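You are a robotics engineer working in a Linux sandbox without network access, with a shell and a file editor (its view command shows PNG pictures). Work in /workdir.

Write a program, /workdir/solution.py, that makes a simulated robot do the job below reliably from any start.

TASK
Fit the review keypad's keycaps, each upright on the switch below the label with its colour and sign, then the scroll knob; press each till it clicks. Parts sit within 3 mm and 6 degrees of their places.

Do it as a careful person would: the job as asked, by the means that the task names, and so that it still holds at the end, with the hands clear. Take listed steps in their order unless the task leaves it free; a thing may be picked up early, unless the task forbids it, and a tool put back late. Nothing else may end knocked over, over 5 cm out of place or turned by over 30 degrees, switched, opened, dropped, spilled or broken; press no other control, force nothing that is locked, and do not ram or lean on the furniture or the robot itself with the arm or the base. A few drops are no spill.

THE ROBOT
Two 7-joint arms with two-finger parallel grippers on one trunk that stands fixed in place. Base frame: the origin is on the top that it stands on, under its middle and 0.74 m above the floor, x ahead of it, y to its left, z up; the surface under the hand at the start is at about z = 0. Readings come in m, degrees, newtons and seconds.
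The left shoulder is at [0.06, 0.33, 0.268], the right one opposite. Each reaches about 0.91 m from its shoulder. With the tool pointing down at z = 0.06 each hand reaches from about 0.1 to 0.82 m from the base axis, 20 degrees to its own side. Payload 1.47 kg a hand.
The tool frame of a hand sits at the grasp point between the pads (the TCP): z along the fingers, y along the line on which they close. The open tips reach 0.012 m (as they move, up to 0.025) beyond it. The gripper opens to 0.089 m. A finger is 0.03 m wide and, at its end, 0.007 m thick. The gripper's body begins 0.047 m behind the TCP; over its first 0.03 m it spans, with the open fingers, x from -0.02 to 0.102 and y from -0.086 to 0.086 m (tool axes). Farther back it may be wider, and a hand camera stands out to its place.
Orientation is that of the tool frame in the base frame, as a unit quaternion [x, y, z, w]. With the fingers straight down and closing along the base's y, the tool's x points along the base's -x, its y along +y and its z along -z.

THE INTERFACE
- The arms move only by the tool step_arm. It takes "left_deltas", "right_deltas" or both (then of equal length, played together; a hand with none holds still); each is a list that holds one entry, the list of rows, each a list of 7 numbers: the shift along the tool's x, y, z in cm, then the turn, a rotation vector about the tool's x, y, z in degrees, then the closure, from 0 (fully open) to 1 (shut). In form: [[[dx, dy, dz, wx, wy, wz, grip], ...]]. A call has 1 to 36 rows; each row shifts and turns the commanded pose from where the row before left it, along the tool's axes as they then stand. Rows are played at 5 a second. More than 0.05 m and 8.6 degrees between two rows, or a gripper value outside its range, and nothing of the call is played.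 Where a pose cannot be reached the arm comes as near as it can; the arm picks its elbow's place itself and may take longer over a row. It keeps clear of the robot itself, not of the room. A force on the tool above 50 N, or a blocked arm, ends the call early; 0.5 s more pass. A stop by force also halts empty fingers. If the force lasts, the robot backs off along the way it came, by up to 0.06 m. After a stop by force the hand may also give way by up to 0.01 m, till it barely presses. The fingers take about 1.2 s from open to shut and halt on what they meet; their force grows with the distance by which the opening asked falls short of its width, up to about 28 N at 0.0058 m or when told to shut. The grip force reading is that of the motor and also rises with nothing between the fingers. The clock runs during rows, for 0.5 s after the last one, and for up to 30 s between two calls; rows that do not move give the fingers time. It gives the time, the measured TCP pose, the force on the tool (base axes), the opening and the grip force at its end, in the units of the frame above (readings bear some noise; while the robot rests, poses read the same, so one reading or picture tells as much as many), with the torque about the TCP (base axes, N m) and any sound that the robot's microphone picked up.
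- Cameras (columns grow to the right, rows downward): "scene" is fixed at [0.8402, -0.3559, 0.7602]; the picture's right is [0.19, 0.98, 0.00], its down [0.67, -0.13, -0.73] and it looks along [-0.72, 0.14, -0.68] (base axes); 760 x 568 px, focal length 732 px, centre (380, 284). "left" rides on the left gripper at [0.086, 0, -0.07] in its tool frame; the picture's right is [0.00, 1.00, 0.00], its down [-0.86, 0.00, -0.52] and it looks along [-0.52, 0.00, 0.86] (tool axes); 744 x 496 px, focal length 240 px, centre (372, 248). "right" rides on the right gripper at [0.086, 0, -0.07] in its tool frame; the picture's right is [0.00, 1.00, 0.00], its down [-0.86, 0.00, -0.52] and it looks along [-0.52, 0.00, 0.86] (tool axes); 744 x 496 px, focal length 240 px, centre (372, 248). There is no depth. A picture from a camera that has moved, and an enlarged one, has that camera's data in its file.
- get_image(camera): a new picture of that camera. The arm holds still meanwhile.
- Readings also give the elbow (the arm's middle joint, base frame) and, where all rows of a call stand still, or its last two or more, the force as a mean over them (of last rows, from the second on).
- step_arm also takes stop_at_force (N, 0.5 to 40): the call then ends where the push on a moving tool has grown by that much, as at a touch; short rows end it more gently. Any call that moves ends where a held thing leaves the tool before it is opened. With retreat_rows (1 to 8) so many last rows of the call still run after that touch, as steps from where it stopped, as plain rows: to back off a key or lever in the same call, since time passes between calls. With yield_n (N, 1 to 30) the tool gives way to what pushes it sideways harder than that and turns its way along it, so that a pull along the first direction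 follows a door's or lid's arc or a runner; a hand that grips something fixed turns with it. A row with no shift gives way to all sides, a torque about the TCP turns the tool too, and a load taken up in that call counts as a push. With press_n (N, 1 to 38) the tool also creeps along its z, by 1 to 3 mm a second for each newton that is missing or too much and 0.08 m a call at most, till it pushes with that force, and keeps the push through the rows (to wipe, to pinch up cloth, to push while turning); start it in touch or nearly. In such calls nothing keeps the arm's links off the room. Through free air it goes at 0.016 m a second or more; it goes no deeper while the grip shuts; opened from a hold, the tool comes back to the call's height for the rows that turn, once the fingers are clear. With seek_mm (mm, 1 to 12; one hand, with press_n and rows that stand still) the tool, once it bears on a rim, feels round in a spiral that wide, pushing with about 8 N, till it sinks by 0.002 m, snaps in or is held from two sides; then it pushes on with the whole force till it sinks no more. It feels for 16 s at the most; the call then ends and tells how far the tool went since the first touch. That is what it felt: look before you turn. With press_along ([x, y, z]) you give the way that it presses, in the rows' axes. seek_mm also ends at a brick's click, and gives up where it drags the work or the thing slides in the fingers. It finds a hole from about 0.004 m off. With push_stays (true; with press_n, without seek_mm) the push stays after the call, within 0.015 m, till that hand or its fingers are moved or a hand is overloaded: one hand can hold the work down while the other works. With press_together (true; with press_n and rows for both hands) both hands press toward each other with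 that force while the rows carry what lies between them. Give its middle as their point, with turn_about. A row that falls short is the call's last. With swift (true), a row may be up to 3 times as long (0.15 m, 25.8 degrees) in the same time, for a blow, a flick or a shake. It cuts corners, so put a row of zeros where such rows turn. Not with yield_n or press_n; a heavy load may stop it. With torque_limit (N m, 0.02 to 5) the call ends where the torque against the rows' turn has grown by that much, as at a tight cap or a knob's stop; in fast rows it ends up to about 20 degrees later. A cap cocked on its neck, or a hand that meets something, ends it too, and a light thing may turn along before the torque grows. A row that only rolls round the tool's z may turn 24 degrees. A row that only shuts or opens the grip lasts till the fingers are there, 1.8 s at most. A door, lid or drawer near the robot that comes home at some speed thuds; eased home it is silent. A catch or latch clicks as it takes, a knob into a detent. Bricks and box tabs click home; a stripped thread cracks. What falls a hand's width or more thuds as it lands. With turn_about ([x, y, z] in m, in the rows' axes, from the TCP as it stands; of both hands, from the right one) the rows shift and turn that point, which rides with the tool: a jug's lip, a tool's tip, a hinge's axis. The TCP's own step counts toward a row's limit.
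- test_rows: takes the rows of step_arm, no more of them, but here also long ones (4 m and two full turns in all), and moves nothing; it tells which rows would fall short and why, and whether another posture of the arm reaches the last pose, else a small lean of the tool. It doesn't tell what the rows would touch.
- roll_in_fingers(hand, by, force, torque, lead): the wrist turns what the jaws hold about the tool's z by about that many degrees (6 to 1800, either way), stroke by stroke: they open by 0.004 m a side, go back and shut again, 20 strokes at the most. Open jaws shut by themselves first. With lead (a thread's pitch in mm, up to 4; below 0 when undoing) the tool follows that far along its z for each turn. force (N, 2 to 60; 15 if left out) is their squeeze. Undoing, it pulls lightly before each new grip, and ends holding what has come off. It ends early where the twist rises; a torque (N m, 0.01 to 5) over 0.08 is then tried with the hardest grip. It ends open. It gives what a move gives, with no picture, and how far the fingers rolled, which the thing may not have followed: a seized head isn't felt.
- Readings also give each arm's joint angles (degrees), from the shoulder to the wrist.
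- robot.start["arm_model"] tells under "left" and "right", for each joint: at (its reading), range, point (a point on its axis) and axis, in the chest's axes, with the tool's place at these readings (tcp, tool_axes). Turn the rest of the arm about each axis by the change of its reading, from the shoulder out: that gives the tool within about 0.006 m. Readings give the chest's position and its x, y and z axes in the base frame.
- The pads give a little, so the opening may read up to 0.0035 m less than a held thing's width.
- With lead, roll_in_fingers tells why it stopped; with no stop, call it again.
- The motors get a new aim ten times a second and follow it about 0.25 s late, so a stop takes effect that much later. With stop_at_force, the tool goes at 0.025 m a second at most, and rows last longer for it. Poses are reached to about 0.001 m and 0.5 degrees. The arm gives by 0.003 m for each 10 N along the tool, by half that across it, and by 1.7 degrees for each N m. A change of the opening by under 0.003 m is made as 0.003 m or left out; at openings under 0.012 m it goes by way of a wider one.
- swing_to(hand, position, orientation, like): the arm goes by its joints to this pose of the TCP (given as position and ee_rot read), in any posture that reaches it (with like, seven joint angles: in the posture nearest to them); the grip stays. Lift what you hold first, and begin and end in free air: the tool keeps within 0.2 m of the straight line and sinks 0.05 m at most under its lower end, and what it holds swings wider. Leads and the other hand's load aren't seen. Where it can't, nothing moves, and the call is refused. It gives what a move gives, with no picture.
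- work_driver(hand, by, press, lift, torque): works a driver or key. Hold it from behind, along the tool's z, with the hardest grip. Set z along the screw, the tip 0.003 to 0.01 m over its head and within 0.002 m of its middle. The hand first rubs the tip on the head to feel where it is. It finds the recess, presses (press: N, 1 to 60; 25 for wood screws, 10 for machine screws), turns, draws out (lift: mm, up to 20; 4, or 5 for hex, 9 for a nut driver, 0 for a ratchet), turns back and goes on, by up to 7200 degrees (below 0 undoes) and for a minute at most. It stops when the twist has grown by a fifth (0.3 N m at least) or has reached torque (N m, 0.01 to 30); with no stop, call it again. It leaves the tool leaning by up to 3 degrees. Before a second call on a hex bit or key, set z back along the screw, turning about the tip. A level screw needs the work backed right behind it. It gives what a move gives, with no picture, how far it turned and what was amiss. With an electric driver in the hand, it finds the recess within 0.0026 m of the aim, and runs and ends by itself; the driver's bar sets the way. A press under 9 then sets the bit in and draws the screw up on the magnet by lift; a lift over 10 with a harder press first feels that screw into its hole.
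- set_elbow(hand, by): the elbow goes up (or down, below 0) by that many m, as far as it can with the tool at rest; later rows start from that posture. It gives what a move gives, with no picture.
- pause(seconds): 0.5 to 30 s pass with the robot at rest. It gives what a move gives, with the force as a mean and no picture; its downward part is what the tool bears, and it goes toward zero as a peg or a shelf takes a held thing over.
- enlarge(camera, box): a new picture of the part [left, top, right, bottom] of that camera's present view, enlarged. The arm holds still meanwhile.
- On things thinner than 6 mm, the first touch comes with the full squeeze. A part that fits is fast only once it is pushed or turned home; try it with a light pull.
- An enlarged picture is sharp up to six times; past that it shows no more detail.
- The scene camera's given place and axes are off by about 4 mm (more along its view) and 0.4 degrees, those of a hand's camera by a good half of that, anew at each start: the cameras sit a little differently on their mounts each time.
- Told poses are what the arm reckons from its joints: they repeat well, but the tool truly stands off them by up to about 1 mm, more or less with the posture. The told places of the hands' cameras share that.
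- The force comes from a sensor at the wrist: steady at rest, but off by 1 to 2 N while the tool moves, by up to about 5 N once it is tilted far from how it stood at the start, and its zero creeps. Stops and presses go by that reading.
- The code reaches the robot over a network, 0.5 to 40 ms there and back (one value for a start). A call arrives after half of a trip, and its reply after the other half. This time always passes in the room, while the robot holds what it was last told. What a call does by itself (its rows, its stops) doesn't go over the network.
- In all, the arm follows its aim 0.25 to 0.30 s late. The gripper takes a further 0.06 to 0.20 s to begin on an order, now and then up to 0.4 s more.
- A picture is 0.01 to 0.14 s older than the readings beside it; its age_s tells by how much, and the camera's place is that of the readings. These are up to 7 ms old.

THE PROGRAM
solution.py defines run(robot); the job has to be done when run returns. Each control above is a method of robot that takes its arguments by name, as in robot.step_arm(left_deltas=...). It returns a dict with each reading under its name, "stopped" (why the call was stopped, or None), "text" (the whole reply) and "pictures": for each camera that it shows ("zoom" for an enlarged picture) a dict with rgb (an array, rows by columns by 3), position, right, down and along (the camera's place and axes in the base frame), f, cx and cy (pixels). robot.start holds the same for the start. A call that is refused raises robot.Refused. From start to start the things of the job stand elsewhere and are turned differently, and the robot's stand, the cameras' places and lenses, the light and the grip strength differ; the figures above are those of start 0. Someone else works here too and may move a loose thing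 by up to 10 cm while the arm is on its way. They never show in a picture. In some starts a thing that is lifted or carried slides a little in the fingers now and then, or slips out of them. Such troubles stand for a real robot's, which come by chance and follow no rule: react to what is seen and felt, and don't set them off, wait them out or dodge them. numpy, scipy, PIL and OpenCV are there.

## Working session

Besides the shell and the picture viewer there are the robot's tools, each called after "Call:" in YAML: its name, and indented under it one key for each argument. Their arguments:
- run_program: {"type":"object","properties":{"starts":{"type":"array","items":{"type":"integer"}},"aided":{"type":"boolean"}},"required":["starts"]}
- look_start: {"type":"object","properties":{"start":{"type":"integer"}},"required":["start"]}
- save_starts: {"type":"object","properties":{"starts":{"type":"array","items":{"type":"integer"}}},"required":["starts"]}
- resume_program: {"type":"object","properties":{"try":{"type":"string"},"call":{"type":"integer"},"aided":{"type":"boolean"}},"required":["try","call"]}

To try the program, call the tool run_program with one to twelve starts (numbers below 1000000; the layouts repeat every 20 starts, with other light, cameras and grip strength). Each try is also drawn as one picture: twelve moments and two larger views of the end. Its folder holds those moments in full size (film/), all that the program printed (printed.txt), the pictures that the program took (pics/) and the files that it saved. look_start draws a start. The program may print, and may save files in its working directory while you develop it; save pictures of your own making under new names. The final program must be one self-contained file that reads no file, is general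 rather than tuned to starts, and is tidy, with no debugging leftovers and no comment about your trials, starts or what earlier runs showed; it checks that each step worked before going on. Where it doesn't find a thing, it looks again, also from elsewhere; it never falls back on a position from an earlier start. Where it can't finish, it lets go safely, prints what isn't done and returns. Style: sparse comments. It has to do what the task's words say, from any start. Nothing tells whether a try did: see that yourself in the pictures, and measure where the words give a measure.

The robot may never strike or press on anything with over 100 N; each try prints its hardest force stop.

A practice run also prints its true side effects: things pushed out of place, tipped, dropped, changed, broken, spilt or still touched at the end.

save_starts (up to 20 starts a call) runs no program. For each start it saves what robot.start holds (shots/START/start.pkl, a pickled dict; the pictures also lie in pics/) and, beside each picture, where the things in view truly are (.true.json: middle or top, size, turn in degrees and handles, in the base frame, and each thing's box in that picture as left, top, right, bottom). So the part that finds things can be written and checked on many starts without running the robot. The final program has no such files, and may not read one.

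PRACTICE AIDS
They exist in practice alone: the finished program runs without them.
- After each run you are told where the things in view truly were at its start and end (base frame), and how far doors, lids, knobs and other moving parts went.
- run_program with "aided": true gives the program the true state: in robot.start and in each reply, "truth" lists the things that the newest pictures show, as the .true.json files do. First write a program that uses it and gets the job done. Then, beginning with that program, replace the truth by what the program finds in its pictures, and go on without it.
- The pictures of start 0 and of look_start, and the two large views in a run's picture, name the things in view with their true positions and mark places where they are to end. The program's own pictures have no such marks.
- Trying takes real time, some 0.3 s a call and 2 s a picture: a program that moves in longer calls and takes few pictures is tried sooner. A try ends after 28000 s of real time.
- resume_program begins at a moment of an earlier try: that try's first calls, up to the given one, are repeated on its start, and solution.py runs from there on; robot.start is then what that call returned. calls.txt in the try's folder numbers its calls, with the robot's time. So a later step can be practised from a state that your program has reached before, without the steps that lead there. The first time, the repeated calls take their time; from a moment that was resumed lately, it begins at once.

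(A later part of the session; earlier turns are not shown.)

View /workdir/dev/retries028.png

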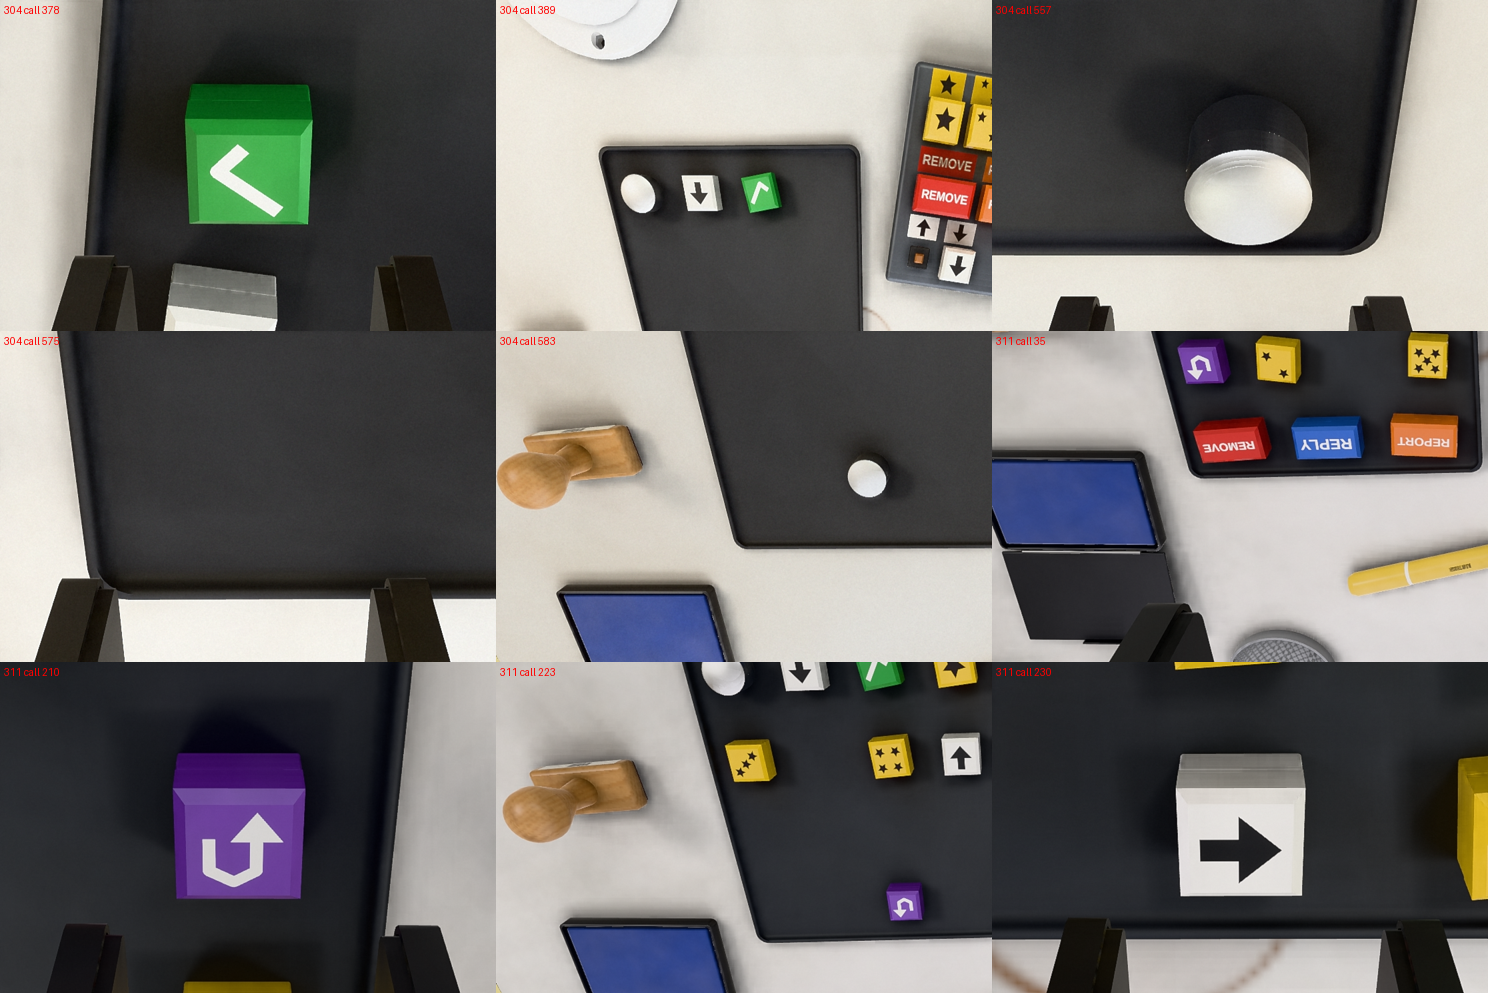

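```bash
cd /workdir && cmp solution.py runs/028_start300/solution.py && echo "identical to the tested file"; grep -nE "^(import|from) " solution.py; grep -nE "open\(|pickle|json|truth|imwrite|\.save\(" solution.py || echo "no file access, no truth"
```

```text
identical to the tested file
6:from dataclasses import dataclass
7:from itertools import islice, product
9:import cv2
10:import numpy as np
11:from scipy.optimize import least_squares
12:from scipy.spatial.transform import Rotation
no file access, no truth
```

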